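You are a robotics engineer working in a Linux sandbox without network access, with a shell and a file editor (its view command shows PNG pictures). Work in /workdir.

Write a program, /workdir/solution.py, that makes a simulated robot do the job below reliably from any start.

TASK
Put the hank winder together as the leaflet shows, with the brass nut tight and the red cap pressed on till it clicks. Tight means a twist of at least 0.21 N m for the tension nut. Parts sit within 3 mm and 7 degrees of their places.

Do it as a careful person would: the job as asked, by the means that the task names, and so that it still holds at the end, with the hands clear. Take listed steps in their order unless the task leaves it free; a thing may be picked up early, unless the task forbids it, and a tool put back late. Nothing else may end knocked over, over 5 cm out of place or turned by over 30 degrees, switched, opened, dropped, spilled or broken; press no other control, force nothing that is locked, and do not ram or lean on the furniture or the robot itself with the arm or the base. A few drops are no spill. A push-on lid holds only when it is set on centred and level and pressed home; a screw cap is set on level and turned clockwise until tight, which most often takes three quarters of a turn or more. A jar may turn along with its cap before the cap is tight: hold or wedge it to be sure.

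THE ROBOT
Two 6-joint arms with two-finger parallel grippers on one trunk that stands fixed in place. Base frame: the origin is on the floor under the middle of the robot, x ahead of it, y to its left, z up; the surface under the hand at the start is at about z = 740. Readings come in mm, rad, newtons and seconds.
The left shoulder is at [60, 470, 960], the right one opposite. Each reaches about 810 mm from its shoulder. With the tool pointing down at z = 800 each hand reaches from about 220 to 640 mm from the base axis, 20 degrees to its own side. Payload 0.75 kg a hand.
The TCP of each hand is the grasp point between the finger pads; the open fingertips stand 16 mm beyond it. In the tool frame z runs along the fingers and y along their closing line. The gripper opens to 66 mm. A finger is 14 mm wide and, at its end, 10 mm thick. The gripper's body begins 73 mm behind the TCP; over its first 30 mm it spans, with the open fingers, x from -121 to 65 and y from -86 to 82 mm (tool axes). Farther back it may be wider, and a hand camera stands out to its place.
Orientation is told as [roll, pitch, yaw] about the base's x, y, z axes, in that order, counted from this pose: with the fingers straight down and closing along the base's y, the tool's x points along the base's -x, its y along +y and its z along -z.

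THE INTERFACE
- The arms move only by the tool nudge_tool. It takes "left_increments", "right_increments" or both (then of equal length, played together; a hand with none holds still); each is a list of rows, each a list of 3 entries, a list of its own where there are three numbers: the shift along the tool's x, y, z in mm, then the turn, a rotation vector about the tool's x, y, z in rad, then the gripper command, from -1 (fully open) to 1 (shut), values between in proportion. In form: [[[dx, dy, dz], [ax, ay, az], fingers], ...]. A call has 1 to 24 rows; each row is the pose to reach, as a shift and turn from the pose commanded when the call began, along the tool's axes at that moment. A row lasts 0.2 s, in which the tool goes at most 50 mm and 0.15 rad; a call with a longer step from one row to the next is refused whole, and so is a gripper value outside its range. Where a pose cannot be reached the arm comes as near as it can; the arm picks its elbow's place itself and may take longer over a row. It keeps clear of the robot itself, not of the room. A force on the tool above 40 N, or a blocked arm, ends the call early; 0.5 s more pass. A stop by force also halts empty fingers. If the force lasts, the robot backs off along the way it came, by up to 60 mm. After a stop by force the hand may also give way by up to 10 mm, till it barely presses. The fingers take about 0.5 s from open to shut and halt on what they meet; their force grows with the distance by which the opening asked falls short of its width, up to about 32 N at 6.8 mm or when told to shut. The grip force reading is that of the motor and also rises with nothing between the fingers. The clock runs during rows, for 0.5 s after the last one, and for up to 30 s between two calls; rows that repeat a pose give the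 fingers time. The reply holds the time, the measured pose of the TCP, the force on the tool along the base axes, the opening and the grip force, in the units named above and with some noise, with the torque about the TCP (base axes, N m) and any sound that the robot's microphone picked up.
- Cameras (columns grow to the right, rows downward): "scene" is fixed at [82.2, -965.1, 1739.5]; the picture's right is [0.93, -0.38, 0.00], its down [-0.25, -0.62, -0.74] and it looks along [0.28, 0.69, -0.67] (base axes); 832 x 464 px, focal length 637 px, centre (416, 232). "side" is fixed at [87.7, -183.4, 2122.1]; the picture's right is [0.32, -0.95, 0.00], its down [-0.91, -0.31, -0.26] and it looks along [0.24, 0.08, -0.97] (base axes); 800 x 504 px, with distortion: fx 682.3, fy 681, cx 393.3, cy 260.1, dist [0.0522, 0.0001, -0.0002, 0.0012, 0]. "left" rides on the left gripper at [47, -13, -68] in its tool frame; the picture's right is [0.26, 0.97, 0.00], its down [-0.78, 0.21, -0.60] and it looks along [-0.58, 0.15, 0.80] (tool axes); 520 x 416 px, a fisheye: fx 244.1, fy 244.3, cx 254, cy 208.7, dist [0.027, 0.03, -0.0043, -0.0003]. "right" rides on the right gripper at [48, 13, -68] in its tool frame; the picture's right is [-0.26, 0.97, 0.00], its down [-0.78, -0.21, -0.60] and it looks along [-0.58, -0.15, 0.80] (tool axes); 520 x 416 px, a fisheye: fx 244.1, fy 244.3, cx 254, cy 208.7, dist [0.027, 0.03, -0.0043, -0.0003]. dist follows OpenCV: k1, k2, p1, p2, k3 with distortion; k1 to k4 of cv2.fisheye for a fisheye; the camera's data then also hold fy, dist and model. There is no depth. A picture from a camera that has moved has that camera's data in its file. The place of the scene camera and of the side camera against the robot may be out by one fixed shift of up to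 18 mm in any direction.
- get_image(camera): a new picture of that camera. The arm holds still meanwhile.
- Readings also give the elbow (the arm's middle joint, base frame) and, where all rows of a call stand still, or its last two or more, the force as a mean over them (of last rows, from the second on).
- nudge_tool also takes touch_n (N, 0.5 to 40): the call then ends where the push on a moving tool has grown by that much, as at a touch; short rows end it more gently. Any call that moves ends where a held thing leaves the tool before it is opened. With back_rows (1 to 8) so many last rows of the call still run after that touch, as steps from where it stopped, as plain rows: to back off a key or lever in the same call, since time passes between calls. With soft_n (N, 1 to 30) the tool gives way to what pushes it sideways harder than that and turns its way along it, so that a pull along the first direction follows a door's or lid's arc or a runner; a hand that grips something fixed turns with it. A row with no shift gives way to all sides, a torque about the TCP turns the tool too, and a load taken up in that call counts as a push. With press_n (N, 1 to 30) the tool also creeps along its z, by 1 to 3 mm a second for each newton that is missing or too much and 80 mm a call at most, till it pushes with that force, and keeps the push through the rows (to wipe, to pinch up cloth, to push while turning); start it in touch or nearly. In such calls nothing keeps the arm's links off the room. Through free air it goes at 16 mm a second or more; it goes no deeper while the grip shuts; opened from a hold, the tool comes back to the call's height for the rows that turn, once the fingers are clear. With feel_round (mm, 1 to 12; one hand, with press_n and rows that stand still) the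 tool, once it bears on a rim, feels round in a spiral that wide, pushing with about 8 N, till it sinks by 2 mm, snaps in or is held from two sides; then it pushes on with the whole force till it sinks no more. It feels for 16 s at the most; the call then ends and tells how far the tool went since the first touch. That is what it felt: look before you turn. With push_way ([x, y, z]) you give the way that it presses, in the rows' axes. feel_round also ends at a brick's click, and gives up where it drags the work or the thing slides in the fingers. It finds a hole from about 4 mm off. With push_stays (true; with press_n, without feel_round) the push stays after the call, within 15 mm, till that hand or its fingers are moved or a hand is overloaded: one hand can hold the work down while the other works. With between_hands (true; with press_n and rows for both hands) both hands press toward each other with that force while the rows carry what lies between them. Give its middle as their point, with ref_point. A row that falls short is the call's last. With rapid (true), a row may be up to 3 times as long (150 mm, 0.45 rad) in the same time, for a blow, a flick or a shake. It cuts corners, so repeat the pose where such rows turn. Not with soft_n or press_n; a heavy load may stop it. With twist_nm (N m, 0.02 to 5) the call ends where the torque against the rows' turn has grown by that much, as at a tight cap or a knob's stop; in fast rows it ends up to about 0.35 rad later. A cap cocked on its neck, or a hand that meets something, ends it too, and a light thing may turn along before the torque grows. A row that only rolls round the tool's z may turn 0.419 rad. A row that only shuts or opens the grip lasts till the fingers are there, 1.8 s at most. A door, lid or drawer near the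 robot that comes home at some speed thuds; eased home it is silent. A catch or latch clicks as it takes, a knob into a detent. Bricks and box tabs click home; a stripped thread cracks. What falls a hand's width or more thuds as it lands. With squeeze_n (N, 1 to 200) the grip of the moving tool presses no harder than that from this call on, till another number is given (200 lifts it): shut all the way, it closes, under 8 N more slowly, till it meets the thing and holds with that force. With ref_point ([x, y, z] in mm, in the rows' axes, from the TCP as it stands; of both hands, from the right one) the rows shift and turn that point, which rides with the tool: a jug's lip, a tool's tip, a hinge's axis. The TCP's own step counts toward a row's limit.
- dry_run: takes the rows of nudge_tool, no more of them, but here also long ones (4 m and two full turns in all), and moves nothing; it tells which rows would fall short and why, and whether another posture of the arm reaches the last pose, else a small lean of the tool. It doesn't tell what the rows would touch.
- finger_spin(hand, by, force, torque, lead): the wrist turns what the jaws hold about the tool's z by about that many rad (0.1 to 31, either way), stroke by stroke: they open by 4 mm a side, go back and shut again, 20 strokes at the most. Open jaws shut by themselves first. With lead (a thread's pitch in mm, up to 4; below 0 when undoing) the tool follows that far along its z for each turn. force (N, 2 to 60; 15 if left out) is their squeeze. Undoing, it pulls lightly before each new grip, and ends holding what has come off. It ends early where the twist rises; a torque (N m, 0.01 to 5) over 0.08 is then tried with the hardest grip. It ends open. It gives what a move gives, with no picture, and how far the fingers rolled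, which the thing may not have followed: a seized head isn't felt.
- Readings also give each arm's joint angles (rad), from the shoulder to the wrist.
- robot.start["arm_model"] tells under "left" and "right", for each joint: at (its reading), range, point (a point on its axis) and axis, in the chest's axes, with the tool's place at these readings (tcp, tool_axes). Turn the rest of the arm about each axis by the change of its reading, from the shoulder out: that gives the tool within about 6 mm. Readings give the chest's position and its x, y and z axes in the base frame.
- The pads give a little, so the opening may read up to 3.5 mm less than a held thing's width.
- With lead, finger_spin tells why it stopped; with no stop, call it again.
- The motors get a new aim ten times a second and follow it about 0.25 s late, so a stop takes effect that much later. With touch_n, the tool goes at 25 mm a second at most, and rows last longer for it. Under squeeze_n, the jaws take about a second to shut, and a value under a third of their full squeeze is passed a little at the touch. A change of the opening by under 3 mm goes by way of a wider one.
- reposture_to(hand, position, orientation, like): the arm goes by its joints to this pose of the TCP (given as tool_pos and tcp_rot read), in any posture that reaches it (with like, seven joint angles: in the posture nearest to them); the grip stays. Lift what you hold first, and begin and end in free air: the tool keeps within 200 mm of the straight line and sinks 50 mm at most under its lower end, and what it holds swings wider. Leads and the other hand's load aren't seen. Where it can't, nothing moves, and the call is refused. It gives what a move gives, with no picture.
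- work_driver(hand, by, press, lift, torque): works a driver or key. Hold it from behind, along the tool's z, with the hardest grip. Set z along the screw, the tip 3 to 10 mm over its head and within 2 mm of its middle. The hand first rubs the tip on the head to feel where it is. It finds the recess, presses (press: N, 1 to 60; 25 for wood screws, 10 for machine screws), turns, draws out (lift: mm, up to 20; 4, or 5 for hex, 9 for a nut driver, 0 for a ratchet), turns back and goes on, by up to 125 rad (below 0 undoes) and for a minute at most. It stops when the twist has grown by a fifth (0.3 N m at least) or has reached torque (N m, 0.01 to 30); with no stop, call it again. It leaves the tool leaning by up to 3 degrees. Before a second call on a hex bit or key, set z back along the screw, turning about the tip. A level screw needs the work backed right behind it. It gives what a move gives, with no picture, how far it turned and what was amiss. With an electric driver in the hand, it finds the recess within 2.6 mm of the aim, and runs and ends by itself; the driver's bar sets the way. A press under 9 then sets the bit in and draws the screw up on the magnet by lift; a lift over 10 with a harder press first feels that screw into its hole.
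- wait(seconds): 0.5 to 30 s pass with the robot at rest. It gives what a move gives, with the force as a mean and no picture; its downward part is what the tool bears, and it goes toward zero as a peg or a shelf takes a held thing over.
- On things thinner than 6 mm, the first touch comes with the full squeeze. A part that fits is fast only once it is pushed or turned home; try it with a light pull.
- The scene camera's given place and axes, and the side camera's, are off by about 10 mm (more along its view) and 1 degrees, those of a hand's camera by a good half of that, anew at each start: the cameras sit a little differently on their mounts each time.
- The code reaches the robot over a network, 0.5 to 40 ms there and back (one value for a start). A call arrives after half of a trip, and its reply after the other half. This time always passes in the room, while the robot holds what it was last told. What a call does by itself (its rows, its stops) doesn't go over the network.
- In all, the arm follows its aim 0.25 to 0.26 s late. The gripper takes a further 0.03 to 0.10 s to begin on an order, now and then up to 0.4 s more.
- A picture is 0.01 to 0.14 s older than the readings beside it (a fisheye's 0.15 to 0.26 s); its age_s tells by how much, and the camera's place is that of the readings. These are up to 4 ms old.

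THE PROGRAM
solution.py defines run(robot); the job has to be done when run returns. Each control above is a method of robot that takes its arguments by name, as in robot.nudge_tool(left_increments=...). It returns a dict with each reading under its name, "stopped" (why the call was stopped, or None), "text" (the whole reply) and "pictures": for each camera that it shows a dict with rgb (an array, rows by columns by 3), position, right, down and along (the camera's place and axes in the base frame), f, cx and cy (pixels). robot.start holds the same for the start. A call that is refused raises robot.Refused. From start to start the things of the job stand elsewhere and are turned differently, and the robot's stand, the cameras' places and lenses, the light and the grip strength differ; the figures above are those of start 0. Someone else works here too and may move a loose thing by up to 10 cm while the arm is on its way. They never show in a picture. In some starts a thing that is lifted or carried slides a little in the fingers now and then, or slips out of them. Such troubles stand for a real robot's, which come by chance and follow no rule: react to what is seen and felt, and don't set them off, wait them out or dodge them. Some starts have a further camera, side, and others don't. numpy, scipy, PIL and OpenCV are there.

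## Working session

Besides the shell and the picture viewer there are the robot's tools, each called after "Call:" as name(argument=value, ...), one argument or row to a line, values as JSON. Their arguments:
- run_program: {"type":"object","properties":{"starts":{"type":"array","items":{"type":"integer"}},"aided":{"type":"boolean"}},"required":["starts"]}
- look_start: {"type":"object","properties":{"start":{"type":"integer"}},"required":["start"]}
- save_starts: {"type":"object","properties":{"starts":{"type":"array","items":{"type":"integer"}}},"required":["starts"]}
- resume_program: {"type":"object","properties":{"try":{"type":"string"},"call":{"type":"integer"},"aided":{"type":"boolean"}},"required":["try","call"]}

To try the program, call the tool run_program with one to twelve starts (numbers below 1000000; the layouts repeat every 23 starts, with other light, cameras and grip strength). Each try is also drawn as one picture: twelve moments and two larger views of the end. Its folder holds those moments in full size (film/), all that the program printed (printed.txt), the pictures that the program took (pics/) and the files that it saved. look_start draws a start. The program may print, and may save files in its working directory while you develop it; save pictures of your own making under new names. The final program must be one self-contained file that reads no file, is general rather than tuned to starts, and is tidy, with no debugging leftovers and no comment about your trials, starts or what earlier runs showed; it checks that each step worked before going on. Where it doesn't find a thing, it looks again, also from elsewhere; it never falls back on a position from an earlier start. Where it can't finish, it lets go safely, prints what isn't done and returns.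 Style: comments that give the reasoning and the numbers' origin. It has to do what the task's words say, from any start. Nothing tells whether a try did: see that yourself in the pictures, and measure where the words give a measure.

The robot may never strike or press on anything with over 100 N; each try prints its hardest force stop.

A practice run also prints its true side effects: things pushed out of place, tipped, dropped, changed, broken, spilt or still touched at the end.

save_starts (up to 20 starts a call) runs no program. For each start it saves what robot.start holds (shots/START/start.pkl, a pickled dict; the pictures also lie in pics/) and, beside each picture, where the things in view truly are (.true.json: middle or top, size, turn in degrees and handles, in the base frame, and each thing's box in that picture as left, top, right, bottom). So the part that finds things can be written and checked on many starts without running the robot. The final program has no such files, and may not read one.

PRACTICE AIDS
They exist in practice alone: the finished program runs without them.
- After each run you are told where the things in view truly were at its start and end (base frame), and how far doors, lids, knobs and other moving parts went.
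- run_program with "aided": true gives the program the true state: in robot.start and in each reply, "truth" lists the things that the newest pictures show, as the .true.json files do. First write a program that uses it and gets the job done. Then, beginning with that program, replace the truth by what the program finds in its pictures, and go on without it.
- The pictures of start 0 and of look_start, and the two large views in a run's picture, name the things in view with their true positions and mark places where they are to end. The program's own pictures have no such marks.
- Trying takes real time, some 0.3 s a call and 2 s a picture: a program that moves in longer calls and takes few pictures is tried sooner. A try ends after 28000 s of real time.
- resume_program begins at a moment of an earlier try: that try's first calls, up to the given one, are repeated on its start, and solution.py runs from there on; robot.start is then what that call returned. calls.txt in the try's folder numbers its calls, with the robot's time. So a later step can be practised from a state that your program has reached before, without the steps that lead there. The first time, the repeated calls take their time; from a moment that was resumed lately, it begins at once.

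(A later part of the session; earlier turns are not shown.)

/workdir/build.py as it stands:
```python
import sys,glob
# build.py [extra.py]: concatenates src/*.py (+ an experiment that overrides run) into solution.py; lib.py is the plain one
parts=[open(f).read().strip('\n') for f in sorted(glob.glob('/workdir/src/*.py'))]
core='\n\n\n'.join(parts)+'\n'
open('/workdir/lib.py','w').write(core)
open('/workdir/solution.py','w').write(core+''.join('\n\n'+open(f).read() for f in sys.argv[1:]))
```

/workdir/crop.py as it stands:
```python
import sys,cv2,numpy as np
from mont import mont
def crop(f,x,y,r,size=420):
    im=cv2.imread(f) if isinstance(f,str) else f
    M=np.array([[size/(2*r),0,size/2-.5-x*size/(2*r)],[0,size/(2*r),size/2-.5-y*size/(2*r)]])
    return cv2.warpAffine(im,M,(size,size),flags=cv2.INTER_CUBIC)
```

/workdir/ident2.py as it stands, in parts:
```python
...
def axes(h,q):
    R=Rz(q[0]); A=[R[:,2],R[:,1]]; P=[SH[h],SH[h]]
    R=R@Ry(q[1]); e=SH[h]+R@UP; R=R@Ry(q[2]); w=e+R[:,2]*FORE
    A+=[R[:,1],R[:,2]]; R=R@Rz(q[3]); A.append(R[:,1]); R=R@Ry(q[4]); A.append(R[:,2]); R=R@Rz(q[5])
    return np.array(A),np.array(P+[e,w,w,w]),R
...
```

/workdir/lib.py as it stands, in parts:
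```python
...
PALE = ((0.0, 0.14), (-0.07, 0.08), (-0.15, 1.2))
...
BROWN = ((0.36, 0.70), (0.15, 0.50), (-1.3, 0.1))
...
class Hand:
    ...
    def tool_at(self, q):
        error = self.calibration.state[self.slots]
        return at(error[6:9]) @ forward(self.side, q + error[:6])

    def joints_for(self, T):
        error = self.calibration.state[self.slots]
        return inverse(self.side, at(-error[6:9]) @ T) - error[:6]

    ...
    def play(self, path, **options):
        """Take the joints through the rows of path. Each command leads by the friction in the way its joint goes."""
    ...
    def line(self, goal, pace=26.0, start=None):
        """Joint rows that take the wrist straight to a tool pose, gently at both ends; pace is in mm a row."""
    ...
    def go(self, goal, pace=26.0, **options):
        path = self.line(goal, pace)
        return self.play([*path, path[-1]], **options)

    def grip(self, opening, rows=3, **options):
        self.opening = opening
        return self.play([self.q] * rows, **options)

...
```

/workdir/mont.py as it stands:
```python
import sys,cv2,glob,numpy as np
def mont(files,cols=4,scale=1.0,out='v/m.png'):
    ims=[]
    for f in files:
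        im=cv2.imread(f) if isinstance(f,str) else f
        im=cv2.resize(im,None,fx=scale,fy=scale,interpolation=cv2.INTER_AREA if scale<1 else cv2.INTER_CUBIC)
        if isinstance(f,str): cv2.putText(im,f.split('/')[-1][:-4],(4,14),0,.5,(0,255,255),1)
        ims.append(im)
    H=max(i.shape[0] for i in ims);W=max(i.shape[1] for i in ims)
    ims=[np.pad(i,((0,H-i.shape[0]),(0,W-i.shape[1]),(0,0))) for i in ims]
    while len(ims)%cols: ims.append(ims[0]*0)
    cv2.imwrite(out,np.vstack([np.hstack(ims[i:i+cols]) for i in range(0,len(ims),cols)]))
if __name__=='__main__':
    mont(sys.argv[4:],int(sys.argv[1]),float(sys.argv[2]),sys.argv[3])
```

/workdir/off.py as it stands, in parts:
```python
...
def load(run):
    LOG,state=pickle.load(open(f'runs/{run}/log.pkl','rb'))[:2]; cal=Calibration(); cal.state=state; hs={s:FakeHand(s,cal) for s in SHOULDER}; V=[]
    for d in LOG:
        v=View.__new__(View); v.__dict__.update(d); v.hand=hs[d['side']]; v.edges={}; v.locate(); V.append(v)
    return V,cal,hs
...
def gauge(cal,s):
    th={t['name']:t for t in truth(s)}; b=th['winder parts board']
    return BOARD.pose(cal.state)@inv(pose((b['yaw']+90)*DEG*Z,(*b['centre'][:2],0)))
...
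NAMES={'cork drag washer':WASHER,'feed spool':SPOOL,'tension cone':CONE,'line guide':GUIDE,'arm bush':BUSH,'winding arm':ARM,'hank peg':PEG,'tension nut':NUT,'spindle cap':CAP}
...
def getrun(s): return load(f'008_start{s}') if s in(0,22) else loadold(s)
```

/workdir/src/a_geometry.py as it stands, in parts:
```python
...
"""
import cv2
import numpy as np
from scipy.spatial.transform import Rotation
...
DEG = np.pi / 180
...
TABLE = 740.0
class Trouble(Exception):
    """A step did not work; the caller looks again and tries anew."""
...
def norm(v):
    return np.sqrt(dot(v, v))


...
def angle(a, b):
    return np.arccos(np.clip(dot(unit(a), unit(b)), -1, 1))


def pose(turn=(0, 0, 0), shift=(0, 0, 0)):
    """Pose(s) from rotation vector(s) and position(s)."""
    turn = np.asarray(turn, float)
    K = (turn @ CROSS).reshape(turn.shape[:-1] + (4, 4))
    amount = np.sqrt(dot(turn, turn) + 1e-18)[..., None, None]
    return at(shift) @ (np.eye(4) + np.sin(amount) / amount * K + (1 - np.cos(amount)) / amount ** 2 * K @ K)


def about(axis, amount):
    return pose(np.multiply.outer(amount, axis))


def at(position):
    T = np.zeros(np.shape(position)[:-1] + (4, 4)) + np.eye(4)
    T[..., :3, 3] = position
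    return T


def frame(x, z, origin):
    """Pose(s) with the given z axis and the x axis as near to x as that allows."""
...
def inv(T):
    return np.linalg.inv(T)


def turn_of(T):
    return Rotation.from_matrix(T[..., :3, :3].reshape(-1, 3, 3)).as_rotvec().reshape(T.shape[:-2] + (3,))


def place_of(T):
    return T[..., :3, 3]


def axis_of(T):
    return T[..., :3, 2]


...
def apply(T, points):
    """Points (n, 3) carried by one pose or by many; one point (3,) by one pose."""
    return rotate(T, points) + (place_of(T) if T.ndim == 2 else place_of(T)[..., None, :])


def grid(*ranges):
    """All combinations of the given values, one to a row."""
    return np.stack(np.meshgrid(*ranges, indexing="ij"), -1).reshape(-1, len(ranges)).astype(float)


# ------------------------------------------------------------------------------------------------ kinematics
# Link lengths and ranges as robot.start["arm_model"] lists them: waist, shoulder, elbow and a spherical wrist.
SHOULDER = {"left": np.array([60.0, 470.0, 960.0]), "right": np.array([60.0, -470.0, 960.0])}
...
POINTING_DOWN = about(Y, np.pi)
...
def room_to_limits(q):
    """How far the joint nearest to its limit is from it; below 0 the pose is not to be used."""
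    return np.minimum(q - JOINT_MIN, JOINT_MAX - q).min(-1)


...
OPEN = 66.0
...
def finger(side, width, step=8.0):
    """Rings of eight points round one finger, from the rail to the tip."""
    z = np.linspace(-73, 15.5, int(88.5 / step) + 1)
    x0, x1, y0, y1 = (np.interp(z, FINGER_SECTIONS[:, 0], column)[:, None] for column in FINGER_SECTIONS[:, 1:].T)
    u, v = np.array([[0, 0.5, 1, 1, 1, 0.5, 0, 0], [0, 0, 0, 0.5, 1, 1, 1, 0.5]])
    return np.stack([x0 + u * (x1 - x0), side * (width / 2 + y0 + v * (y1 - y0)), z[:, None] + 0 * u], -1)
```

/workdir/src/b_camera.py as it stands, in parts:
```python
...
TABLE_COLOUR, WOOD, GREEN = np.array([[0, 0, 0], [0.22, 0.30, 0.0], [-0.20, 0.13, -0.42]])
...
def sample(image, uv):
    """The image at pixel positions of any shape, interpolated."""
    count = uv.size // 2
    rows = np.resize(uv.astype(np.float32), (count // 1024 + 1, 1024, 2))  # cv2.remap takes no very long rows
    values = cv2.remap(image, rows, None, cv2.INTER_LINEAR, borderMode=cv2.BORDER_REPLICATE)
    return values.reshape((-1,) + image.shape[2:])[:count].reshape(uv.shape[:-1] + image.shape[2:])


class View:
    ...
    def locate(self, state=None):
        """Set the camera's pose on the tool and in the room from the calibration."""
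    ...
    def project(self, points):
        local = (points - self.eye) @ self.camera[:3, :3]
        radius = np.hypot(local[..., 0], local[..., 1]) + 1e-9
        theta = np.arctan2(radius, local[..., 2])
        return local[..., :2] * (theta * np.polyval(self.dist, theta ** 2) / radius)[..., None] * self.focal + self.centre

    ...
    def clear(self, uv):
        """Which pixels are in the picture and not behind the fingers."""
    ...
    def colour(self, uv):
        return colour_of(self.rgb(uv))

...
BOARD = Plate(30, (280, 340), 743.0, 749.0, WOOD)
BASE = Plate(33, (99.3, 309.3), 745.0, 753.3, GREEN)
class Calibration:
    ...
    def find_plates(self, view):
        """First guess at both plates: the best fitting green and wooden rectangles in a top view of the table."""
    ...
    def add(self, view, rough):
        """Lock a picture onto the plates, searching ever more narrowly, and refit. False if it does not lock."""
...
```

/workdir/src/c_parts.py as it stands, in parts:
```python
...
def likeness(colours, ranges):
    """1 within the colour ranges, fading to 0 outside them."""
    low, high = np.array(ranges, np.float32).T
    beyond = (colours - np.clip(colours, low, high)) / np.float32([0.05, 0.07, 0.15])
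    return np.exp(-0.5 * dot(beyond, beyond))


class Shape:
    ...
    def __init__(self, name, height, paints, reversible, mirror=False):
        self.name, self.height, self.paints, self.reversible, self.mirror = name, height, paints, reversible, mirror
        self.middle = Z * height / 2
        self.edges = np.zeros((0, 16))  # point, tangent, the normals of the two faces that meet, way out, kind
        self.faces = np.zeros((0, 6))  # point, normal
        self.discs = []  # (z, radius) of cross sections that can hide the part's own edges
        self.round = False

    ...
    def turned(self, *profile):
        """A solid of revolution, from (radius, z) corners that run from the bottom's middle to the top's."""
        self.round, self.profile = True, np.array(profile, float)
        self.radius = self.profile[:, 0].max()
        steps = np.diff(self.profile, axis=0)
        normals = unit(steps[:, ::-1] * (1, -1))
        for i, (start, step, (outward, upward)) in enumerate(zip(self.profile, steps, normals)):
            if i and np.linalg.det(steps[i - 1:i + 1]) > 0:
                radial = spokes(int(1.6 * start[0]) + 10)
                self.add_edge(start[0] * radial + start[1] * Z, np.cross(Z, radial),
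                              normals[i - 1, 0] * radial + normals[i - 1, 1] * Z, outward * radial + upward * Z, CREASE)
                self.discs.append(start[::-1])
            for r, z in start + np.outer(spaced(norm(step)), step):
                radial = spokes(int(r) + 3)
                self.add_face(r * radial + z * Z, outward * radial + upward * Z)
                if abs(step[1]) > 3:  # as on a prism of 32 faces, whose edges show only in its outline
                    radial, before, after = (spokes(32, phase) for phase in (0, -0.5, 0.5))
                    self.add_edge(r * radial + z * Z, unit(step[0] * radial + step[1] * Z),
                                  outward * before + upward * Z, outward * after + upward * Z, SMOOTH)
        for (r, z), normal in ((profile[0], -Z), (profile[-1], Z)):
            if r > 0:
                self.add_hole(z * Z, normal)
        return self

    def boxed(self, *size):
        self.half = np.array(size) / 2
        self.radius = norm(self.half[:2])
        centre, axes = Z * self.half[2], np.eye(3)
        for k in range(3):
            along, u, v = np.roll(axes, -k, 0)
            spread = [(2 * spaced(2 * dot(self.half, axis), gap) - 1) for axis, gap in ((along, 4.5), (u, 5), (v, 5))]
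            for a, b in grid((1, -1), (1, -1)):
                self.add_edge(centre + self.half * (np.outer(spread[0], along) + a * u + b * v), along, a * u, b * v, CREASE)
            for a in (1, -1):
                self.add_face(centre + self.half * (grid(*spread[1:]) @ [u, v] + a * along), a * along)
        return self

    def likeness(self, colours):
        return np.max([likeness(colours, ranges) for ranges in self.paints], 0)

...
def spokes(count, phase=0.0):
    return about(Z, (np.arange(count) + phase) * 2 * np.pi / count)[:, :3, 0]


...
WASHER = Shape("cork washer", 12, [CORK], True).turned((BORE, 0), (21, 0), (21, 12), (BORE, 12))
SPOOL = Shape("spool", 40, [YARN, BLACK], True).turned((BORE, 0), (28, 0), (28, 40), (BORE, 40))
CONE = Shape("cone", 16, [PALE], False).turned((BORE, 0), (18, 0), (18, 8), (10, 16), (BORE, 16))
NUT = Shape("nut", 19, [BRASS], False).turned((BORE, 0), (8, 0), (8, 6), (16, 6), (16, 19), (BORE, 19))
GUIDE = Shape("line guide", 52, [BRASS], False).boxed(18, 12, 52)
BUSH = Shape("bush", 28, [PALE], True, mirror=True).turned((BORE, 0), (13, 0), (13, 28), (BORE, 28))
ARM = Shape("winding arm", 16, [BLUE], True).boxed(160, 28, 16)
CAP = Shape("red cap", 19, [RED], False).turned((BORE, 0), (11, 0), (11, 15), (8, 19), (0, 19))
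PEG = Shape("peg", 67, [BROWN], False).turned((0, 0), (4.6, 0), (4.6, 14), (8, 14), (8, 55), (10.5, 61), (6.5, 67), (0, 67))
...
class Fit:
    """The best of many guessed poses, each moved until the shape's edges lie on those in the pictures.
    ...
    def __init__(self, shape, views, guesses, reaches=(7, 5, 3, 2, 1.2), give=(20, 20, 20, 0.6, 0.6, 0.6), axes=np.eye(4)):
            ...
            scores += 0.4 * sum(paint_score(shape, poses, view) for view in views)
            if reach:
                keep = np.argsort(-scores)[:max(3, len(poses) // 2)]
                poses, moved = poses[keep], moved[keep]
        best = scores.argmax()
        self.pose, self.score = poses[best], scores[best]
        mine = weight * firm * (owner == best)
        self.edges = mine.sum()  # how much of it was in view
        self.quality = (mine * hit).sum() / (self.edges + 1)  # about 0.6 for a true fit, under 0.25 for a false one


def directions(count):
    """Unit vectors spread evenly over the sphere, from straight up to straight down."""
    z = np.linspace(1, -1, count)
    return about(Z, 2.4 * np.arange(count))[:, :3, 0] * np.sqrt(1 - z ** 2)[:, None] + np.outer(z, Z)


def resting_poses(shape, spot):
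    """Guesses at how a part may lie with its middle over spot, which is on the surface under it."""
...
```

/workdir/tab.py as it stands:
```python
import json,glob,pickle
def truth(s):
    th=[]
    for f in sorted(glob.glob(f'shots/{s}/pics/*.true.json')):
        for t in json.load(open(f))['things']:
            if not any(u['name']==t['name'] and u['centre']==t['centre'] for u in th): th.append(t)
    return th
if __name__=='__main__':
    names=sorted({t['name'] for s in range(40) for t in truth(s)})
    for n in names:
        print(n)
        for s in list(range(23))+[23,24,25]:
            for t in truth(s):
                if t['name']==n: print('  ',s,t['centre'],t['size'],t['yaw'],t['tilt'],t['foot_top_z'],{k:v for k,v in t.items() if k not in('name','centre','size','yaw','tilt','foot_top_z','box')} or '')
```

View /workdir/v/m.png

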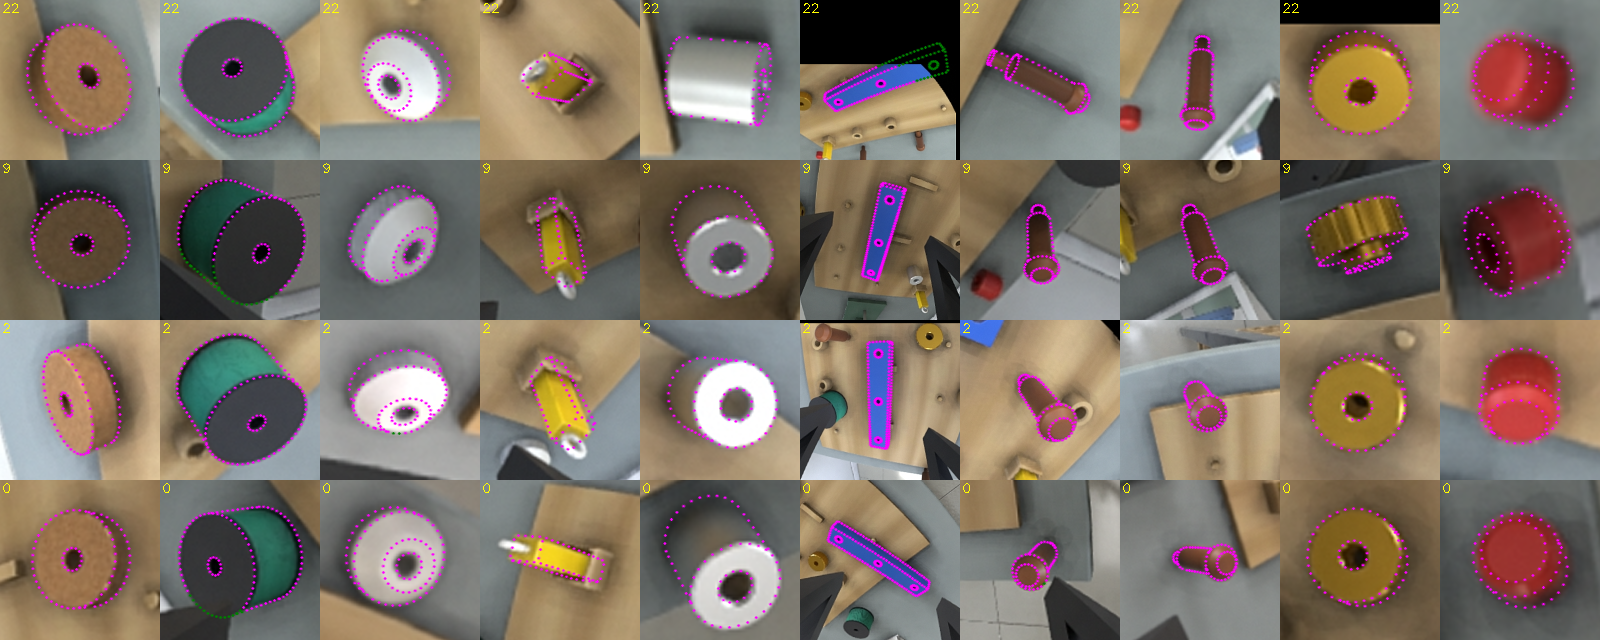

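```bash
cd /workdir && cat > src/e_room.py <<'EOF'
# ------------------------------------------------------------------------------------------------ the room

BOARD_TOP, BASE_TOP = 749.0, 754.0
# On the base, in its frame: place and height of the tip.
FEED_SPINDLE, ARM_SPINDLE, SOCKET = np.array([[0, 115, 834.0], [0, -65, 810.0], [0, 52, 773.0]])
PAPER = ((-0.05, 0.2), (-0.15, 0.1), (0.35, 2.0))


def block(low, high, gap):
    """Points all over a box."""
    points = grid(*(np.linspace(a, b, int(np.ceil((b - a) / gap)) + 1) for a, b in zip(low, high)))
    return points[((points == low) | (points == high)).any(1)]


def post(x, y, top, radius):
    points = block((-radius, -radius, top), (radius, radius, top), 1)
    return points[norm(points[:, :2]) <= radius] + (x, y, 0)


def slab(x, y, top, half_x, half_y):
    return block((x - half_x, y - half_y, top), (x + half_x, y + half_y, top), 1.3)


def board_fittings():
    """The board's locating pins, rails, peg cups and the line guide's holder, in its frame."""
    pins = (-95, -120), (-95, -45), (-95, 30), (-95, 115), (-10, -125), (85, 115)
    return np.vstack([post(x, y, 755, 3) for x, y in pins] + [slab(-10, y, 757, 20, 4) for y in (-5, 85)]
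                     + [post(90, y, 764, 11) for y in (-50, 20)] + [slab(90, -125, 765, 16, 13)])


def gripper_body():
    """Points on the rail, the cameras and the wrist, in tool axes, some 4 mm larger than measured."""
    return np.vstack([block((-37, -82, -102), (37, 82, -72), 9), block((35, -32, -100), (72, 32, -60), 9),
                      block((-124, -32, -142), (-60, 32, -92), 12), block((-45, -45, -240), (50, 45, -110), 25)])


def gripper_fingers(width):
    """Points on both fingers, close enough together to notice a spindle."""
    rings = np.concatenate([finger(side, width, 5.0) for side in (1, -1)])
    between = (rings + np.roll(rings, 1, 1)) / 2
    return np.concatenate([rings, between[:, (1, 2, 5, 6)]], 1).reshape(-1, 3)


BODY = gripper_body()


class Heights:
    """The height of whatever stands on the table, on a 2 mm grid."""

    CORNER, STEP, SIZE = np.array([100.0, -900.0]), 2.0, (450, 800)

    def __init__(self, z=None):
        self.z = np.full(self.SIZE, TABLE, np.float32) if z is None else z

    def cells(self, points):
        index = ((points[..., :2] - self.CORNER) / self.STEP + 0.5).astype(int)
        return np.clip(index[..., 0], 0, self.SIZE[0] - 1), np.clip(index[..., 1], 0, self.SIZE[1] - 1)

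    def plus(self, *clouds):
        z = self.z.copy()
        for points in clouds:
            np.maximum.at(z, self.cells(points), points[:, 2])
        return Heights(z)

    def widened(self, margin, operation=cv2.dilate):
        size = 2 * round(margin / self.STEP) + 1
        return Heights(operation(self.z, cv2.getStructuringElement(cv2.MORPH_ELLIPSE if size > 3 else 0, (size, size))))

    def under(self, points):
        return self.z[self.cells(points)]

    def gap(self, poses, points):
        """For each pose, how far the lowest of the points is above what is under it."""
        gaps = [np.zeros(0)]
        for first in range(0, len(poses), 100):
            moved = apply(poses[first:first + 100], points)
            gaps.append((moved[..., 2] - self.under(moved)).min(1))
        return np.concatenate(gaps)


def votes(views, points, tests):
    """For each colour test, the share of the pictures in which each point looks that colour; near ones count more."""
    totals, weights = np.zeros((len(tests), len(points))), np.full(len(points), 0.15)
    for view in views:
        uv = view.project(points)
        weight = view.clear(uv) * np.minimum(250 / norm(points - view.eye), 1) ** 3
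        seen = np.nonzero(weight > 0.08)[0]
        colours = view.colour(uv[seen])
        weights[seen] += weight[seen]
        for total, test in zip(totals, tests):
            total[seen] += weight[seen] * test(colours)
    return totals / weights


def find_leaflet(views):
    """Pose of the middle of the leaflet's foot, 420 mm wide: paper behind that line and none in front of it."""
    xs, ys, best = np.arange(500, 900, 4), np.arange(-700, 500, 4), (0.3, None)
    for yaw in np.arange(-18, 19, 3) * DEG:
        spots = apply(about(Z, yaw), grid(xs, ys, [TABLE]))
        paper = votes(views, spots, [lambda colours: likeness(colours, PAPER)]).reshape(len(xs), len(ys))
        strip = cv2.blur(paper, (420 // 4, 3))
        score = (strip[4:] - strip[:-4]).ravel()
        if score.max() > best[0]:
            best = score.max(), pose(yaw * Z, spots[score.argmax() + 2 * len(ys)])
    return best[1]


def leaflet_points(foot):
    """The sheet leans back 134 mm on its way up to 265 mm; it is taken 8 mm nearer and 25 mm wider on either side."""
    points = block((-8, -235, 0), (200, 235, 0), 1.3)
    points[:, 2] = np.minimum((points[:, 0] + 10) * 265 / 134, 275)
    return apply(foot, points)


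class Part:
    def __init__(self, shape):
        self.shape = shape
        self.pose = None  # unknown until it is found
        self.views = []  # the pictures that show it where it lies now
        self.fitted = False  # in its place on the winder

    @property
    def middle(self):
        return apply(self.pose, self.shape.middle)


def telling_views(views, spot, count=3):
    """The nearest pictures that show spot well and from clearly different directions."""
    around = spot + 12 * np.vstack([np.eye(3), -np.eye(3)])
    shown = {view: view.clear(view.project(around)).mean() for view in views}
    chosen = []
    for view in sorted(views, key=lambda view: norm(view.eye - spot) / (shown[view] + 0.01) ** 2):
        if shown[view] > 0.6 and all(angle(view.eye - spot, other.eye - spot) > 15 * DEG for other in chosen):
            chosen.append(view)
    return chosen[:count]


class Room:
    def __init__(self, calibration):
        self.calibration = calibration
        self.parts = [Part(shape) for shape in (WASHER, SPOOL, CONE, NUT, GUIDE, BUSH, ARM, CAP, PEG, PEG)]
        self.leaflet = None
        self.fixtures = Heights()

    @property
    def board(self):
        return BOARD.pose(self.calibration.state)

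    @property
    def base(self):
        return BASE.pose(self.calibration.state)

    def map_fixtures(self):
        """Everything but the parts. Until the leaflet is found, a long one is assumed close behind the board."""
        on_board = np.vstack([slab(0, 0, BOARD_TOP, *BOARD.half), board_fittings()])
        on_base = np.vstack([slab(0, 0, BASE_TOP, *BASE.half), post(*FEED_SPINDLE, 4), post(*ARM_SPINDLE, 4),
                             slab(*SOCKET, 16, 13), slab(0, -400, 800, 250, 170)])  # the last is the other kit
        feet = [self.leaflet] if self.leaflet is not None else [
            at((self.board[0, 3] + 170, y, TABLE)) for y in (-400, 0, 400)]
        self.fixtures = Heights().plus(apply(self.board, on_board), apply(self.base, on_base), *map(leaflet_points, feet))

    def heights(self, without=None):
        return self.fixtures.plus(*(apply(part.pose, part.shape.solid) for part in self.parts
                                    if part.pose is not None and part is not without))

    def find(self, parts, views):
        """Find these parts in the pictures: fit each shape where its colour shows from all sides, best fits first."""
        xs = self.board[0, 3] + np.arange(-260, 330, 3)
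        ys = np.arange(self.base[1, 3] - 230, self.board[1, 3] + 290, 3)
        spots = grid(xs, ys, [TABLE])
        spots[:, 2] = self.fixtures.widened(6, cv2.erode).under(spots)
        shapes = list(dict.fromkeys(part.shape for part in parts))
        tests = [lambda colours, shape=shape: likeness(colours, shape.paints[0]) for shape in shapes]
        levels = [votes(views, spots + height * Z, tests) for height in (9, 22, 40)]
        candidates = []
        for k, shape in enumerate(shapes):
            size = min(shape.radius, 16) / 5
            maps = [cv2.GaussianBlur(level[k].reshape(len(xs), -1), (0, 0), size) for level in levels]
            strength = np.max(maps[:3 if shape.height > 30 else 2], 0).ravel() * (spots[:, 2] < 770)
            floor = max(0.12, 0.45 * strength.max())
            for _ in range(5):
                if strength.max() < floor:
                    break
                spot = spots[strength.argmax()].copy()
                near = norm(spots - spot) < max(1.3 * shape.radius, 0.6 * shape.height)
                core = (norm(spots - spot) < 2 * max(shape.radius, 0.4 * shape.height)) & (strength > 0.7 * strength.max())
                spot[:2] = spots[core, :2].mean(0) if shape is ARM else spots[core & near, :2].mean(0)
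                strength[near] = 0
                chosen = telling_views(views, spot + 12 * Z)
                if len(chosen) > 1:
                    candidates.append((Fit(shape, chosen, resting_poses(shape, spot)), shape, chosen))
        for part in parts:
            part.pose = None
        self.candidates = candidates
        for fit, shape, chosen in sorted(candidates, key=lambda candidate: -candidate[0].score):
            middle = apply(fit.pose, shape.middle)
            taken = any(norm(part.middle - middle) < 16 for part in self.parts if part.pose is not None)
            wanted = [part for part in parts if part.shape is shape and part.pose is None]
            if wanted and not taken and fit.good:
                wanted[0].pose, wanted[0].views = fit.pose, chosen
EOF
python3 - <<'EOF'
s=open('/workdir/src/c_parts.py').read()
s=s.replace('''under 0.25 for a false one
''','''under 0.25 for a false one
        self.good = self.quality > 0.28 and self.score > 0
''')
s=s.replace('''        for (r, z), normal in ((profile[0], -Z), (profile[-1], Z)):''','''        self.solid = np.vstack([r * spokes(int(4 * r) + 4) + z * Z for start, step in zip(self.profile, steps)
                                for r, z in start + np.outer(np.linspace(0, 1, int(norm(step) / 1.5) + 2), step)])
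        for (r, z), normal in ((profile[0], -Z), (profile[-1], Z)):''')
s=s.replace('''        centre, axes = Z * self.half[2], np.eye(3)
''','''        centre, axes = Z * self.half[2], np.eye(3)
        self.solid = block(-self.half, self.half, 1.5) + centre
''')
s=s.replace('''        self.discs = []''','''        self.solid = None  # points all over it, closely set
        self.discs = []''')
open('/workdir/src/c_parts.py','w').write(s)
s=open('/workdir/src/e_room.py').read()
i=s.index('def block('); j=s.index('def post(')
blk=s[i:j]; s=s[:i]+s[j:]; open('/workdir/src/e_room.py','w').write(s)
s=open('/workdir/src/a_geometry.py').read()
s=s.replace('''# ------------------------------------------------------------------------------------------------ kinematics''',blk+'''# ------------------------------------------------------------------------------------------------ kinematics''')
open('/workdir/src/a_geometry.py','w').write(s)
EOF
cat > src/g_worker.py <<'EOF'
# ------------------------------------------------------------------------------------------------ moving and looking

class Worker:
    """Moves the hands about the room without touching anything, and looks at things."""

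    def __init__(self, robot):
        self.robot, self.calibration = robot, Calibration()
        self.right, self.left = self.hands = [Hand(robot, side, self.calibration) for side in ("right", "left")]
        self.room = Room(self.calibration)

    def rest_pose(self, hand):
        """Above the arm's own foot, clear of the table and of the other arm."""
        return at(SHOULDER[hand.side] + (220, 0, 70)) @ POINTING_DOWN

    def travel(self, hand, goal, load=np.zeros((0, 3)), without=None, pace=26.0):
        """Go up as far as needed, across and down to goal. load: points of what the hand holds, in tool axes."""
        for other in self.hands:
            if other is not hand and norm(place_of(other.tool) - place_of(self.rest_pose(other))) > 60:
                self.cross(other, self.rest_pose(other), load[:0], None, 30.0)
        self.cross(hand, goal, load, without, pace)

    def cross(self, hand, goal, load, without, pace):
        heights = self.room.heights(without).widened(10)
        points = np.vstack([BODY, gripper_fingers(max(hand.opening, hand.width)), load])
        for _ in range(3):
            start = hand.tool
            for rise, drop in sorted(grid(*[(0, 15, 30, 50, 75, 100, 140, 200)] * 2), key=sum):
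                over, above = at(rise * Z) @ start, at(drop * Z) @ goal
                path = hand.line(above, pace, over)
                if heights.gap(np.concatenate([[over], hand.tool_at(path)]), points).min() > 10:
                    break
            else:
                raise Trouble("no free way")
            path = [*(hand.line(over, pace) if rise else []), *path, *(hand.line(goal, pace, above) if drop else [])]
            if hand.play(path + path[-1:]):
                return
            hand.go(at(25 * Z) @ hand.tool, 10)
        raise Trouble("the way is blocked")

    def look(self, hand, rough=False):
        view = hand.look()
        self.calibration.add(view, rough)
        return view

    def look_at(self, spot, distance, earlier=(), hands=None, varied=False):
        """Take a picture of spot with the tool distance from it, from another direction than the earlier ones.

        varied: from wrist angles unlike those of the pictures so far, which is what calibration needs.
        """
        azimuth, lean, roll = grid(np.arange(0, 360, 30), (0, 15, 30, 45), np.arange(0, 360, 30)).T * DEG
        heights = self.room.heights().widened(14)
        for back in (distance, distance + 50, distance + 100):
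            poses = at(spot) @ about(Z, azimuth) @ about(Y, -lean) @ about(Z, roll) @ POINTING_DOWN @ at(-back * Z)
            options = []
            for hand in hands or self.hands:
                q = hand.joints_for(poses)
                eyes = apply(poses, np.array([[48.0, 0, -68]]))[:, 0]
                cost = 0.2 * norm(q - hand.q) + 0.5 * lean + 0.5 * np.maximum(abs(q[:, 3]) - 0.9, 0)
                for view in earlier:
                    cost += 4 * np.maximum(35 * DEG - angle(eyes - spot, view.eye - spot), 0)
                if varied:
                    used = [view.q for view in self.calibration.views if view.hand is hand] + [hand.q]
                    cost -= np.min([norm((q - other) * (1, 1, 1, 1.5, 1.5, 0.6)) for other in used], 0)
                # Until an arm is calibrated, and the parts are found, the hand keeps well above the tallest part.
                usable = (room_to_limits(q) > 0.05) & (place_of(poses)[:, 2] > (870 if varied else 0))
                options += [(cost[k], hand, poses[k]) for k in np.nonzero(usable)[0]]
            for _, hand, goal in sorted(options, key=lambda option: option[0]):
                if heights.gap(goal[None], np.vstack([BODY, gripper_fingers(OPEN)]))[0] > 18:
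                    if hand.opening < OPEN:
                        hand.grip(OPEN)
                    self.travel(hand, goal)
                    return self.look(hand, varied)
        return None

    def sweep(self, varied=False):
        """Pictures of the whole work area, each hand taking the spots on its side."""
        board, base = self.room.board, self.room.base
        plan = [(self.right, base, ((0, -80), (-60, 60), (70, 100))),
                (self.right, board, ((130, -160), (130, -60), (20, -90), (-130, -140), (-110, -30), (0, 0))),
                (self.left, board, ((-130, 150), (0, 160), (130, 160), (140, 50), (110, -60), (0, -40), (-90, -110),
                                    (-120, 40)))]
        views = [self.look_at(apply(plate, np.array([x, y, BOARD_TOP])), 150, hands=[hand], varied=varied)
                 for hand, plate, spots in plan for x, y in spots]
        return [view for view in views if view]

    def survey(self):
        """Find the plates from high up, calibrate both arms on them, then find the leaflet and the parts."""
        for x, y in ((400, -120), (400, -250), (340, -30), (480, -200), (420, -400)):
            self.travel(self.right, at((x, y, 1050)) @ POINTING_DOWN)
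            view = self.right.look()
            if self.calibration.find_plates(view) and self.calibration.add(view, True):
                break
        else:
            raise Trouble("the base and the parts board are not to be seen")
        self.room.map_fixtures()
        self.travel(self.left, at((380, self.room.board[1, 3] + 80, 1040)) @ POINTING_DOWN)
        views = [view, self.look(self.left, True)] + self.sweep(True)
        for view in views:
            view.locate()
        self.room.leaflet = find_leaflet(views)
        self.room.map_fixtures()
        self.room.find(self.room.parts, views)
EOF
cat > dbg.py <<'EOF'
import pickle,time
np.set_printoptions(precision=2,suppress=True,linewidth=170)
LOG=[]; EXTRA={}
_look=Hand.look
def look(self):
    v=_look(self); d={k:getattr(v,k) for k in('q','width','raw','focal','centre','dist','read_mount','white')}; d.update(side=self.side,tag=EXTRA.get('tag',''),truth=self.reading.get('truth'),time=self.reading['time'],state=self.calibration.state); v.n=len(LOG); v.log=d; LOG.append(d); return v
Hand.look=look
def save(cal): pickle.dump((LOG,cal.state,EXTRA),open('log.pkl','wb'))
def deg(a): return np.round(np.degrees(a),1)
def desc(T,shape): return '%s %s tilt %.1f'%(shape.name,apply(T,shape.middle).round(1),np.degrees(angle(axis_of(T),Z)))
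EOF
cat > exp2.py <<'EOF'
def run(robot):
    w=Worker(robot)
    try: w.survey()
    finally: save(w.calibration)
    print(len(LOG),len(w.calibration.views),sum(p.pose is not None for p in w.room.parts),time.process_time())
EOF
python3 build.py dbg.py exp2.py; cat > t.py <<'EOF'
from off import *
import time
for s in (22,9,2,0,12,19):
    V,cal,hs=getrun(s); V=[v for v in V if v.tag!='grip'][::1 if s in(0,22) else 3]; Gm=gauge(cal,s); room=Room(cal); t0=time.time()
    room.leaflet=find_leaflet(V); t1=time.time(); room.map_fixtures(); t2=time.time(); room.find(room.parts,V); print(s,len(V),place_of(room.leaflet),turn_of(room.leaflet),t1-t0,t2-t1,time.time()-t2,len(room.candidates))
    for p in room.parts:
        if p.pose is None: print('  MISSING',p.shape.name); continue
        d=min(norm((apply(Gm,np.array(t['centre']))-p.middle)[:2]) for t in truth(s) if NAMES.get(t['name']) is p.shape)
        if d>2.5: print('  off',p.shape.name,d)
EOF
python3 t.py
```

```text
22 19 [ 732.96 -276.9   740.  ] [0.  0.  0.1] 3.0055389404296875 0.13177227973937988 17.67667508125305 35
  MISSING cone
  off bush 125.71961554808409
9 24 [723.29 -91.98 740.  ] [0.   0.   0.16] 3.5482683181762695 0.1331470012664795 18.005166053771973 34
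  MISSING cone
  MISSING bush
2 24 [728.85 -26.34 740.  ] [ 0.    0.   -0.16] 3.935554027557373 0.1276869773864746 20.902942657470703 34
  MISSING cone
  off line guide 2.735306935641911
  off bush 46.98736341202396
0 19 [ 749.23 -233.11  740.  ] [0.   0.   0.05] 3.6055409908294678 0.11682748794555664 19.51509189605713 30
  MISSING cone
  MISSING bush
12 24 [ 719.78 -189.8   740.  ] [0.  0.  0.1] 4.820854902267456 0.1447141170501709 20.592575073242188 33
  MISSING cone
  off line guide 3.3196187576286627
  MISSING bush
  off peg 2.5224469663532925
19 24 [687.7  -20.67 740.  ] [0.   0.   0.16] 4.171622037887573 0.23679041862487793 17.86940026283264 29
  MISSING cone
  MISSING bush
  MISSING peg
```

```bash
cd /workdir && cat > t.py <<'EOF'
from off import *
ims=[]
for s in (22,9,19):
    V,cal,hs=getrun(s); V=[v for v in V if v.tag!='grip'][::1 if s in(0,22) else 3]
    xs,ys=np.arange(200,850,2.5),np.arange(-520,480,2.5)
    for z in (740,765):
        P=grid(xs,ys,[z]); r=votes(V,P,[lambda c,k=k:np.clip(c[:,k]*(.8,.8,.45)[k]+.4,0,1) for k in range(3)]+[lambda c:likeness(c,PAPER),lambda c:likeness(c,PALE),lambda c:likeness(c,BROWN)]).reshape(6,len(xs),len(ys))
        for a in (r[:3],r[3:]):
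            if z==765 and a[0] is r[0]: continue
            ims.append(np.ascontiguousarray((a.transpose(1,2,0)[::-1,::-1,::-1]*255).astype(np.uint8)))
mont(ims,4,1)
EOF
python3 t.py
```

```text
(no output)
```

View /workdir/v/m.png

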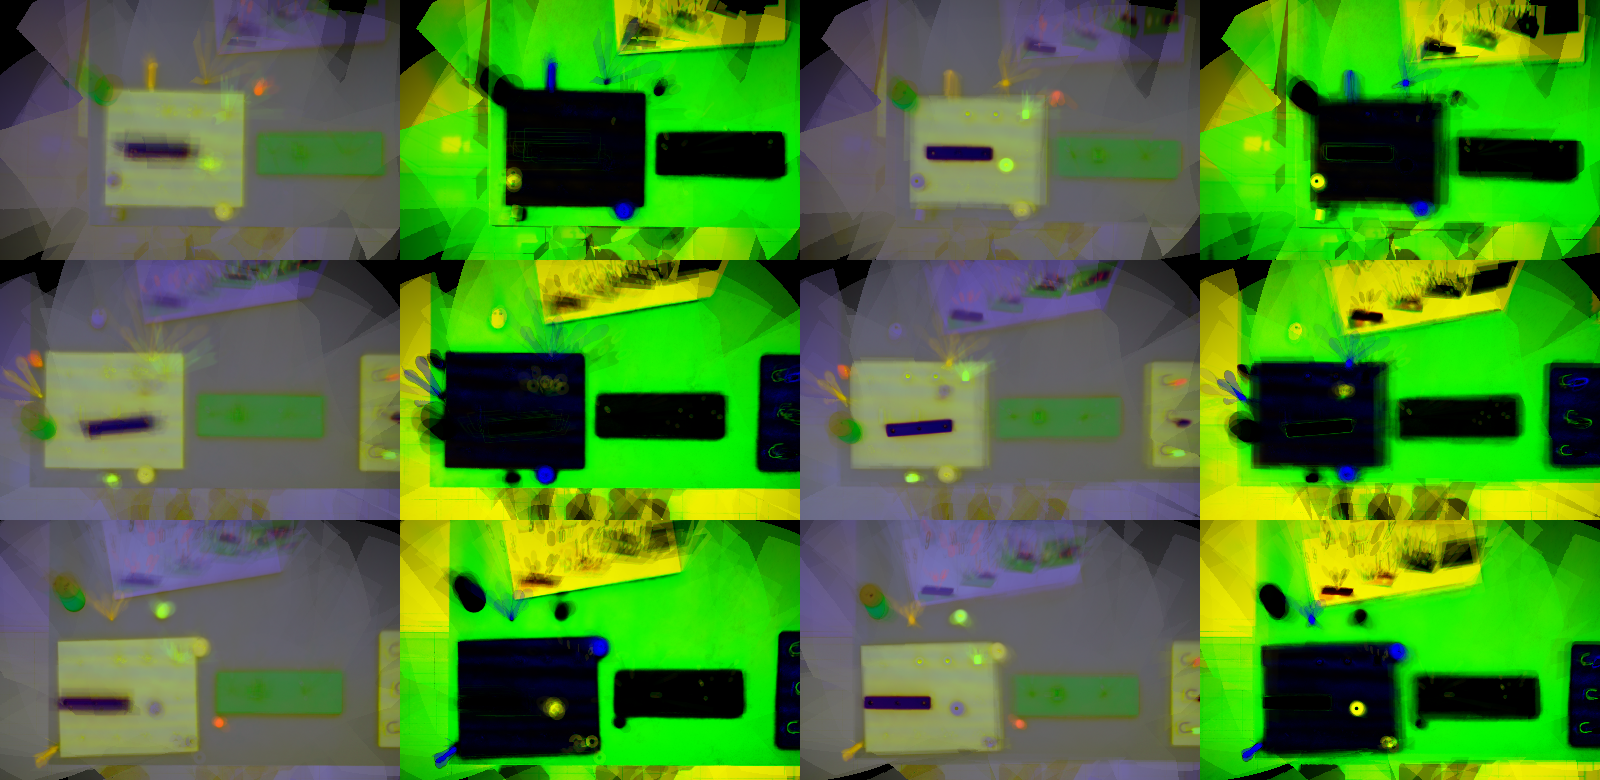

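```bash
cd /workdir && python3 - <<'EOF'
s=open('/workdir/src/e_room.py').read()
s=s.replace('''PAPER = ((-0.05, 0.2), (-0.15, 0.1), (0.35, 2.0))
''','''PAPER = ((-0.05, 0.2), (-0.15, 0.1), (0.35, 2.0))


def paleness(colours):
    """Steel and white plastic are brighter than the table, or at least a little warmer."""
    return likeness(colours, PALE) * np.clip(2 * colours[..., 2] + 9 * colours[..., 0] - 0.25, 0, 1)


def groundness(colours):
    table = np.exp(-0.5 * (norm(colours[..., :2]) / 0.03) ** 2) * (abs(colours[..., 2]) < 0.35)
    return np.maximum(table, np.maximum(*(norm(colours[..., :2] - c[:2]) < 0.1 for c in (WOOD, GREEN))))
''')
s=s.replace('''def leaflet_points(foot):''','''def find_table(views, known):
    """The table's near edge (x) and left edge (y), going outward from a spot known to be on it."""
    xs, ys = known[0] - np.arange(0, 400, 4), known[1] + np.arange(0, 400, 4)
    ground = votes(views, grid(xs, ys, [TABLE]), [groundness]).reshape(len(xs), len(ys)) > 0.5
    # The edge is the last row that is still mostly table; the gaps before it are parts.
    rows, columns = ground[:, :40].mean(1) > 0.4, ground[:35].mean(0) > 0.4
    return [values[min(np.argmin(np.r_[np.convolve(on, np.ones(8), "full")[7:] > 0, False]), len(values) - 1)]
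            for values, on in ((xs, rows), (ys, columns))]


def leaflet_points(foot):''')
s=s.replace('''        self.leaflet = None
''','''        self.leaflet = self.near_edge = self.left_edge = None
''')
s=s.replace('''        xs = self.board[0, 3] + np.arange(-260, 330, 3)
        ys = np.arange(self.base[1, 3] - 230, self.board[1, 3] + 290, 3)
''','''        xs, ys = np.arange(self.near_edge, 800, 3), np.arange(self.base[1, 3] - 230, self.left_edge, 3)
''')
s=s.replace('''        tests = [lambda colours, shape=shape: likeness(colours, shape.paints[0]) for shape in shapes]
''','''        tests = [paleness if shape.paints[0] is PALE else partial(likeness, ranges=shape.paints[0]) for shape in shapes]
''')
s=s.replace("[lambda colours: likeness(colours, PAPER)]","[partial(likeness, ranges=PAPER)]")
s=s.replace('''            strength = np.max(maps[:3 if shape.height > 30 else 2], 0).ravel() * (spots[:, 2] < 770)
            floor = max(0.12, 0.45 * strength.max())
            for _ in range(5):''','''            strength = np.max(maps[:3 if shape.height > 30 else 2], 0).ravel() * free
            floor = max(0.1, (0.2 if shape is BUSH else 0.45) * strength.max())
            for _ in range(4):''')
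s=s.replace('''        shapes = list(dict''','''        free = self.fixtures.widened(12).under(spots) < 785  # not on the leaflet or the other kit
        free |= abs(apply(inv(self.base), spots)[:, :2] / BASE.half).max(1) < 1
        shapes = list(dict''')
s=s.replace('''    xs, ys, best = np.arange(500, 900, 4), np.arange(-700, 500, 4), (0.3, None)
    for yaw in np.arange(-18, 19, 3) * DEG:
        spots = apply(about(Z, yaw), grid(xs, ys, [TABLE]))
        paper = votes(views, spots, [partial(likeness, ranges=PAPER)]).reshape(len(xs), len(ys))
        strip = cv2.blur(paper, (420 // 4, 3))
''','''    xs, ys, best = np.arange(450, 900, 4), np.arange(-700, 500, 4), (0.3, None)
    paper = votes(views, grid(xs, ys, [TABLE]), [partial(likeness, ranges=PAPER)]).reshape(len(xs), len(ys))
    for yaw in np.arange(-18, 19, 1.5) * DEG:
        spots = apply(about(Z, yaw), grid(xs, ys, [TABLE]))
        turned = sample(paper, (spots[:, 1::-1] - (ys[0], xs[0])) / 4).reshape(paper.shape)
        strip = cv2.blur(turned, (420 // 4, 3))
''')
open('/workdir/src/e_room.py','w').write(s)
s=open('/workdir/src/a_geometry.py').read().replace("import cv2\n","from functools import partial\n\nimport cv2\n"); open('/workdir/src/a_geometry.py','w').write(s)
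s=open('/workdir/src/g_worker.py').read().replace('''        self.room.map_fixtures()
        self.room.find(''','''        self.room.near_edge, self.room.left_edge = find_table(views, place_of(self.room.board))
        self.room.map_fixtures()
        self.room.find('''); open('/workdir/src/g_worker.py','w').write(s)
EOF
python3 build.py dbg.py exp2.py; cat > t.py <<'EOF'
from off import *
import time
for s in (22,9,2,0,12,19):
    V,cal,hs=getrun(s); V=[v for v in V if v.tag!='grip'][::1 if s in(0,22) else 3]; Gm=gauge(cal,s); room=Room(cal); t0=time.time()
    room.leaflet=find_leaflet(V); room.near_edge, room.left_edge = find_table(V, place_of(room.board)); t1=time.time(); room.map_fixtures(); room.find(room.parts,V); print(s,len(V),place_of(room.leaflet),np.array([room.near_edge, room.left_edge]),place_of(room.board),'%.1f %.1f'%(t1-t0,time.time()-t1),len(room.candidates))
    bad=[]
    for p in room.parts:
        if p.pose is None: print('  MISSING',p.shape.name); continue
        d=min(norm((apply(Gm,np.array(t['centre']))-p.middle)[:2]) for t in truth(s) if NAMES.get(t['name']) is p.shape)
        if d>3.5: print('  off',p.shape.name,d)
    print('  false:',[(sh.name,round(f.quality,2),round(f.score)) for f,sh,_ in room.candidates if not any(p.pose is f.pose for p in room.parts)])
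EOF
python3 t.py | sed 's/np.float64//g'
```

```text
22 19 [ 729.87 -275.58  740.  ] [282.29 260.43] [474.29  40.43   0.  ] 0.7 17.6 30
  off bush 626.6450091677434
  false: [('cork washer', (0.12), -19), ('spool', (0.41), 68), ('spool', (0.13), -65), ('spool', (0.17), -26), ('cone', (0.25), 18), ('cone', (0.2), 14), ('cone', (0.33), 28), ('nut', (0.32), 18), ('nut', (0.26), 9), ('nut', (0.26), 9), ('line guide', (0.26), 4), ('bush', (0.05), 13), ('bush', (0.39), 20), ('bush', (0.22), 11), ('winding arm', (0.35), 23), ('red cap', (0.63), 53), ('red cap', (0.51), 41), ('red cap', (0.61), 46), ('peg', (0.21), 0), ('peg', (0.42), 31)]
9 24 [725.9  -95.62 740.  ] [276.48 397.89] [468.48 189.89   0.  ] 0.7 17.8 30
  MISSING cone
  off bush 371.6335454043748
  false: [('cork washer', (0.08), -24), ('cork washer', (0.14), -12), ('cork washer', (0.09), -21), ('spool', (0.35), 48), ('spool', (0.07), -58), ('cone', (0.28), 22), ('cone', (0.27), 21), ('cone', (0.27), 24), ('cone', (0.25), 21), ('nut', (0.32), 24), ('nut', (0.3), 14), ('nut', (0.32), 18), ('line guide', (0.43), 19), ('bush', (0.4), 21), ('bush', (0.32), 16), ('bush', (0.24), 18), ('winding arm', (0.34), -13), ('red cap', (0.62), 54), ('red cap', (0.62), 54), ('red cap', (0.54), 43), ('peg', (0.23), 5)]
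2 24 [729.59 -25.38 740.  ] [279.44 307.53] [491.44  99.53   0.  ] 0.7 17.7 30
  MISSING cone
  off bush 383.25777300852
  false: [('cork washer', (0.21), 3), ('cork washer', (0.17), -12), ('cork washer', (0.13), -18), ('spool', (0.12), -79), ('cone', (0.17), 4), ('cone', (0.18), 11), ('cone', (0.15), 0), ('cone', (0.19), 15), ('nut', (0.35), 26), ('nut', (0.34), 18), ('nut', (0.26), 7), ('line guide', (0.21), -1), ('line guide', (0.39), 15), ('bush', (0.17), 1), ('bush', (0.11), 10), ('bush', (0.16), 2), ('winding arm', (0.31), -3), ('red cap', (0.47), 42), ('red cap', (0.67), 65), ('peg', (0.23), 6), ('peg', (0.15), -31)]
0 19 [ 751.22 -233.    740.  ] [278.86 208.99] [470.86  -7.01   0.  ] 0.5 14.8 27
  MISSING cone
  off bush 449.7069684307143
  false: [('cork washer', (0.11), -28), ('cork washer', (0.18), -16), ('cork washer', (0.1), -27), ('spool', (0.25), 2), ('cone', (0.19), 13), ('cone', (0.25), 20), ('cone', (0.23), 19), ('cone', (0.18), 13), ('nut', (0.34), 25), ('nut', (0.25), 5), ('nut', (0.38), 33), ('line guide', (0.29), 7), ('bush', (0.04), 12), ('bush', (0.63), 15), ('bush', (0.44), 18), ('winding arm', (0.38), 6), ('red cap', (0.57), 56), ('peg', (0.2), -1)]
12 24 [ 721.77 -189.59  740.  ] [281.42 314.61] [493.42  94.61   0.  ] 0.7 17.0 29
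  MISSING cone
  off bush 332.8138403171543
  false: [('cork washer', (0.21), -2), ('cork washer', (0.08), -21), ('cork washer', (0.17), -15), ('spool', (0.18), -19), ('spool', (0.36), 41), ('cone', (0.27), 20), ('cone', (0.28), 26), ('cone', (0.24), 18), ('cone', (0.25), 18), ('nut', (0.32), 25), ('nut', (0.22), -1), ('nut', (0.26), 5), ('line guide', (0.25), 5), ('line guide', (0.15), -22), ('line guide', (0.28), -6), ('bush', (0.05), 19), ('bush', (0.34), 19), ('bush', (0.45), 20), ('winding arm', (0.31), -21), ('peg', (0.23), 8)]
19 24 [685.1  -17.04 740.  ] [405.54 357.14] [405.54 157.14   0.  ] 0.7 13.7 23
  off cone 291.56822719755706
  off bush 390.10403474470024
  MISSING winding arm
  MISSING red cap
  off peg 227.0085070746237
  false: [('cork washer', (0.07), -24), ('cork washer', (0.13), -15), ('cork washer', (0.08), -26), ('spool', (0.15), -27), ('cone', (0.25), 19), ('cone', (0.19), 14), ('cone', (0.27), 18), ('nut', (0.3), 14), ('nut', (0.44), 45), ('nut', (0.21), -2), ('line guide', (0.25), 1), ('bush', (0.34), 14), ('bush', (0.49), 17), ('bush', (0.46), 21), ('winding arm', (0.21), 4)]
```

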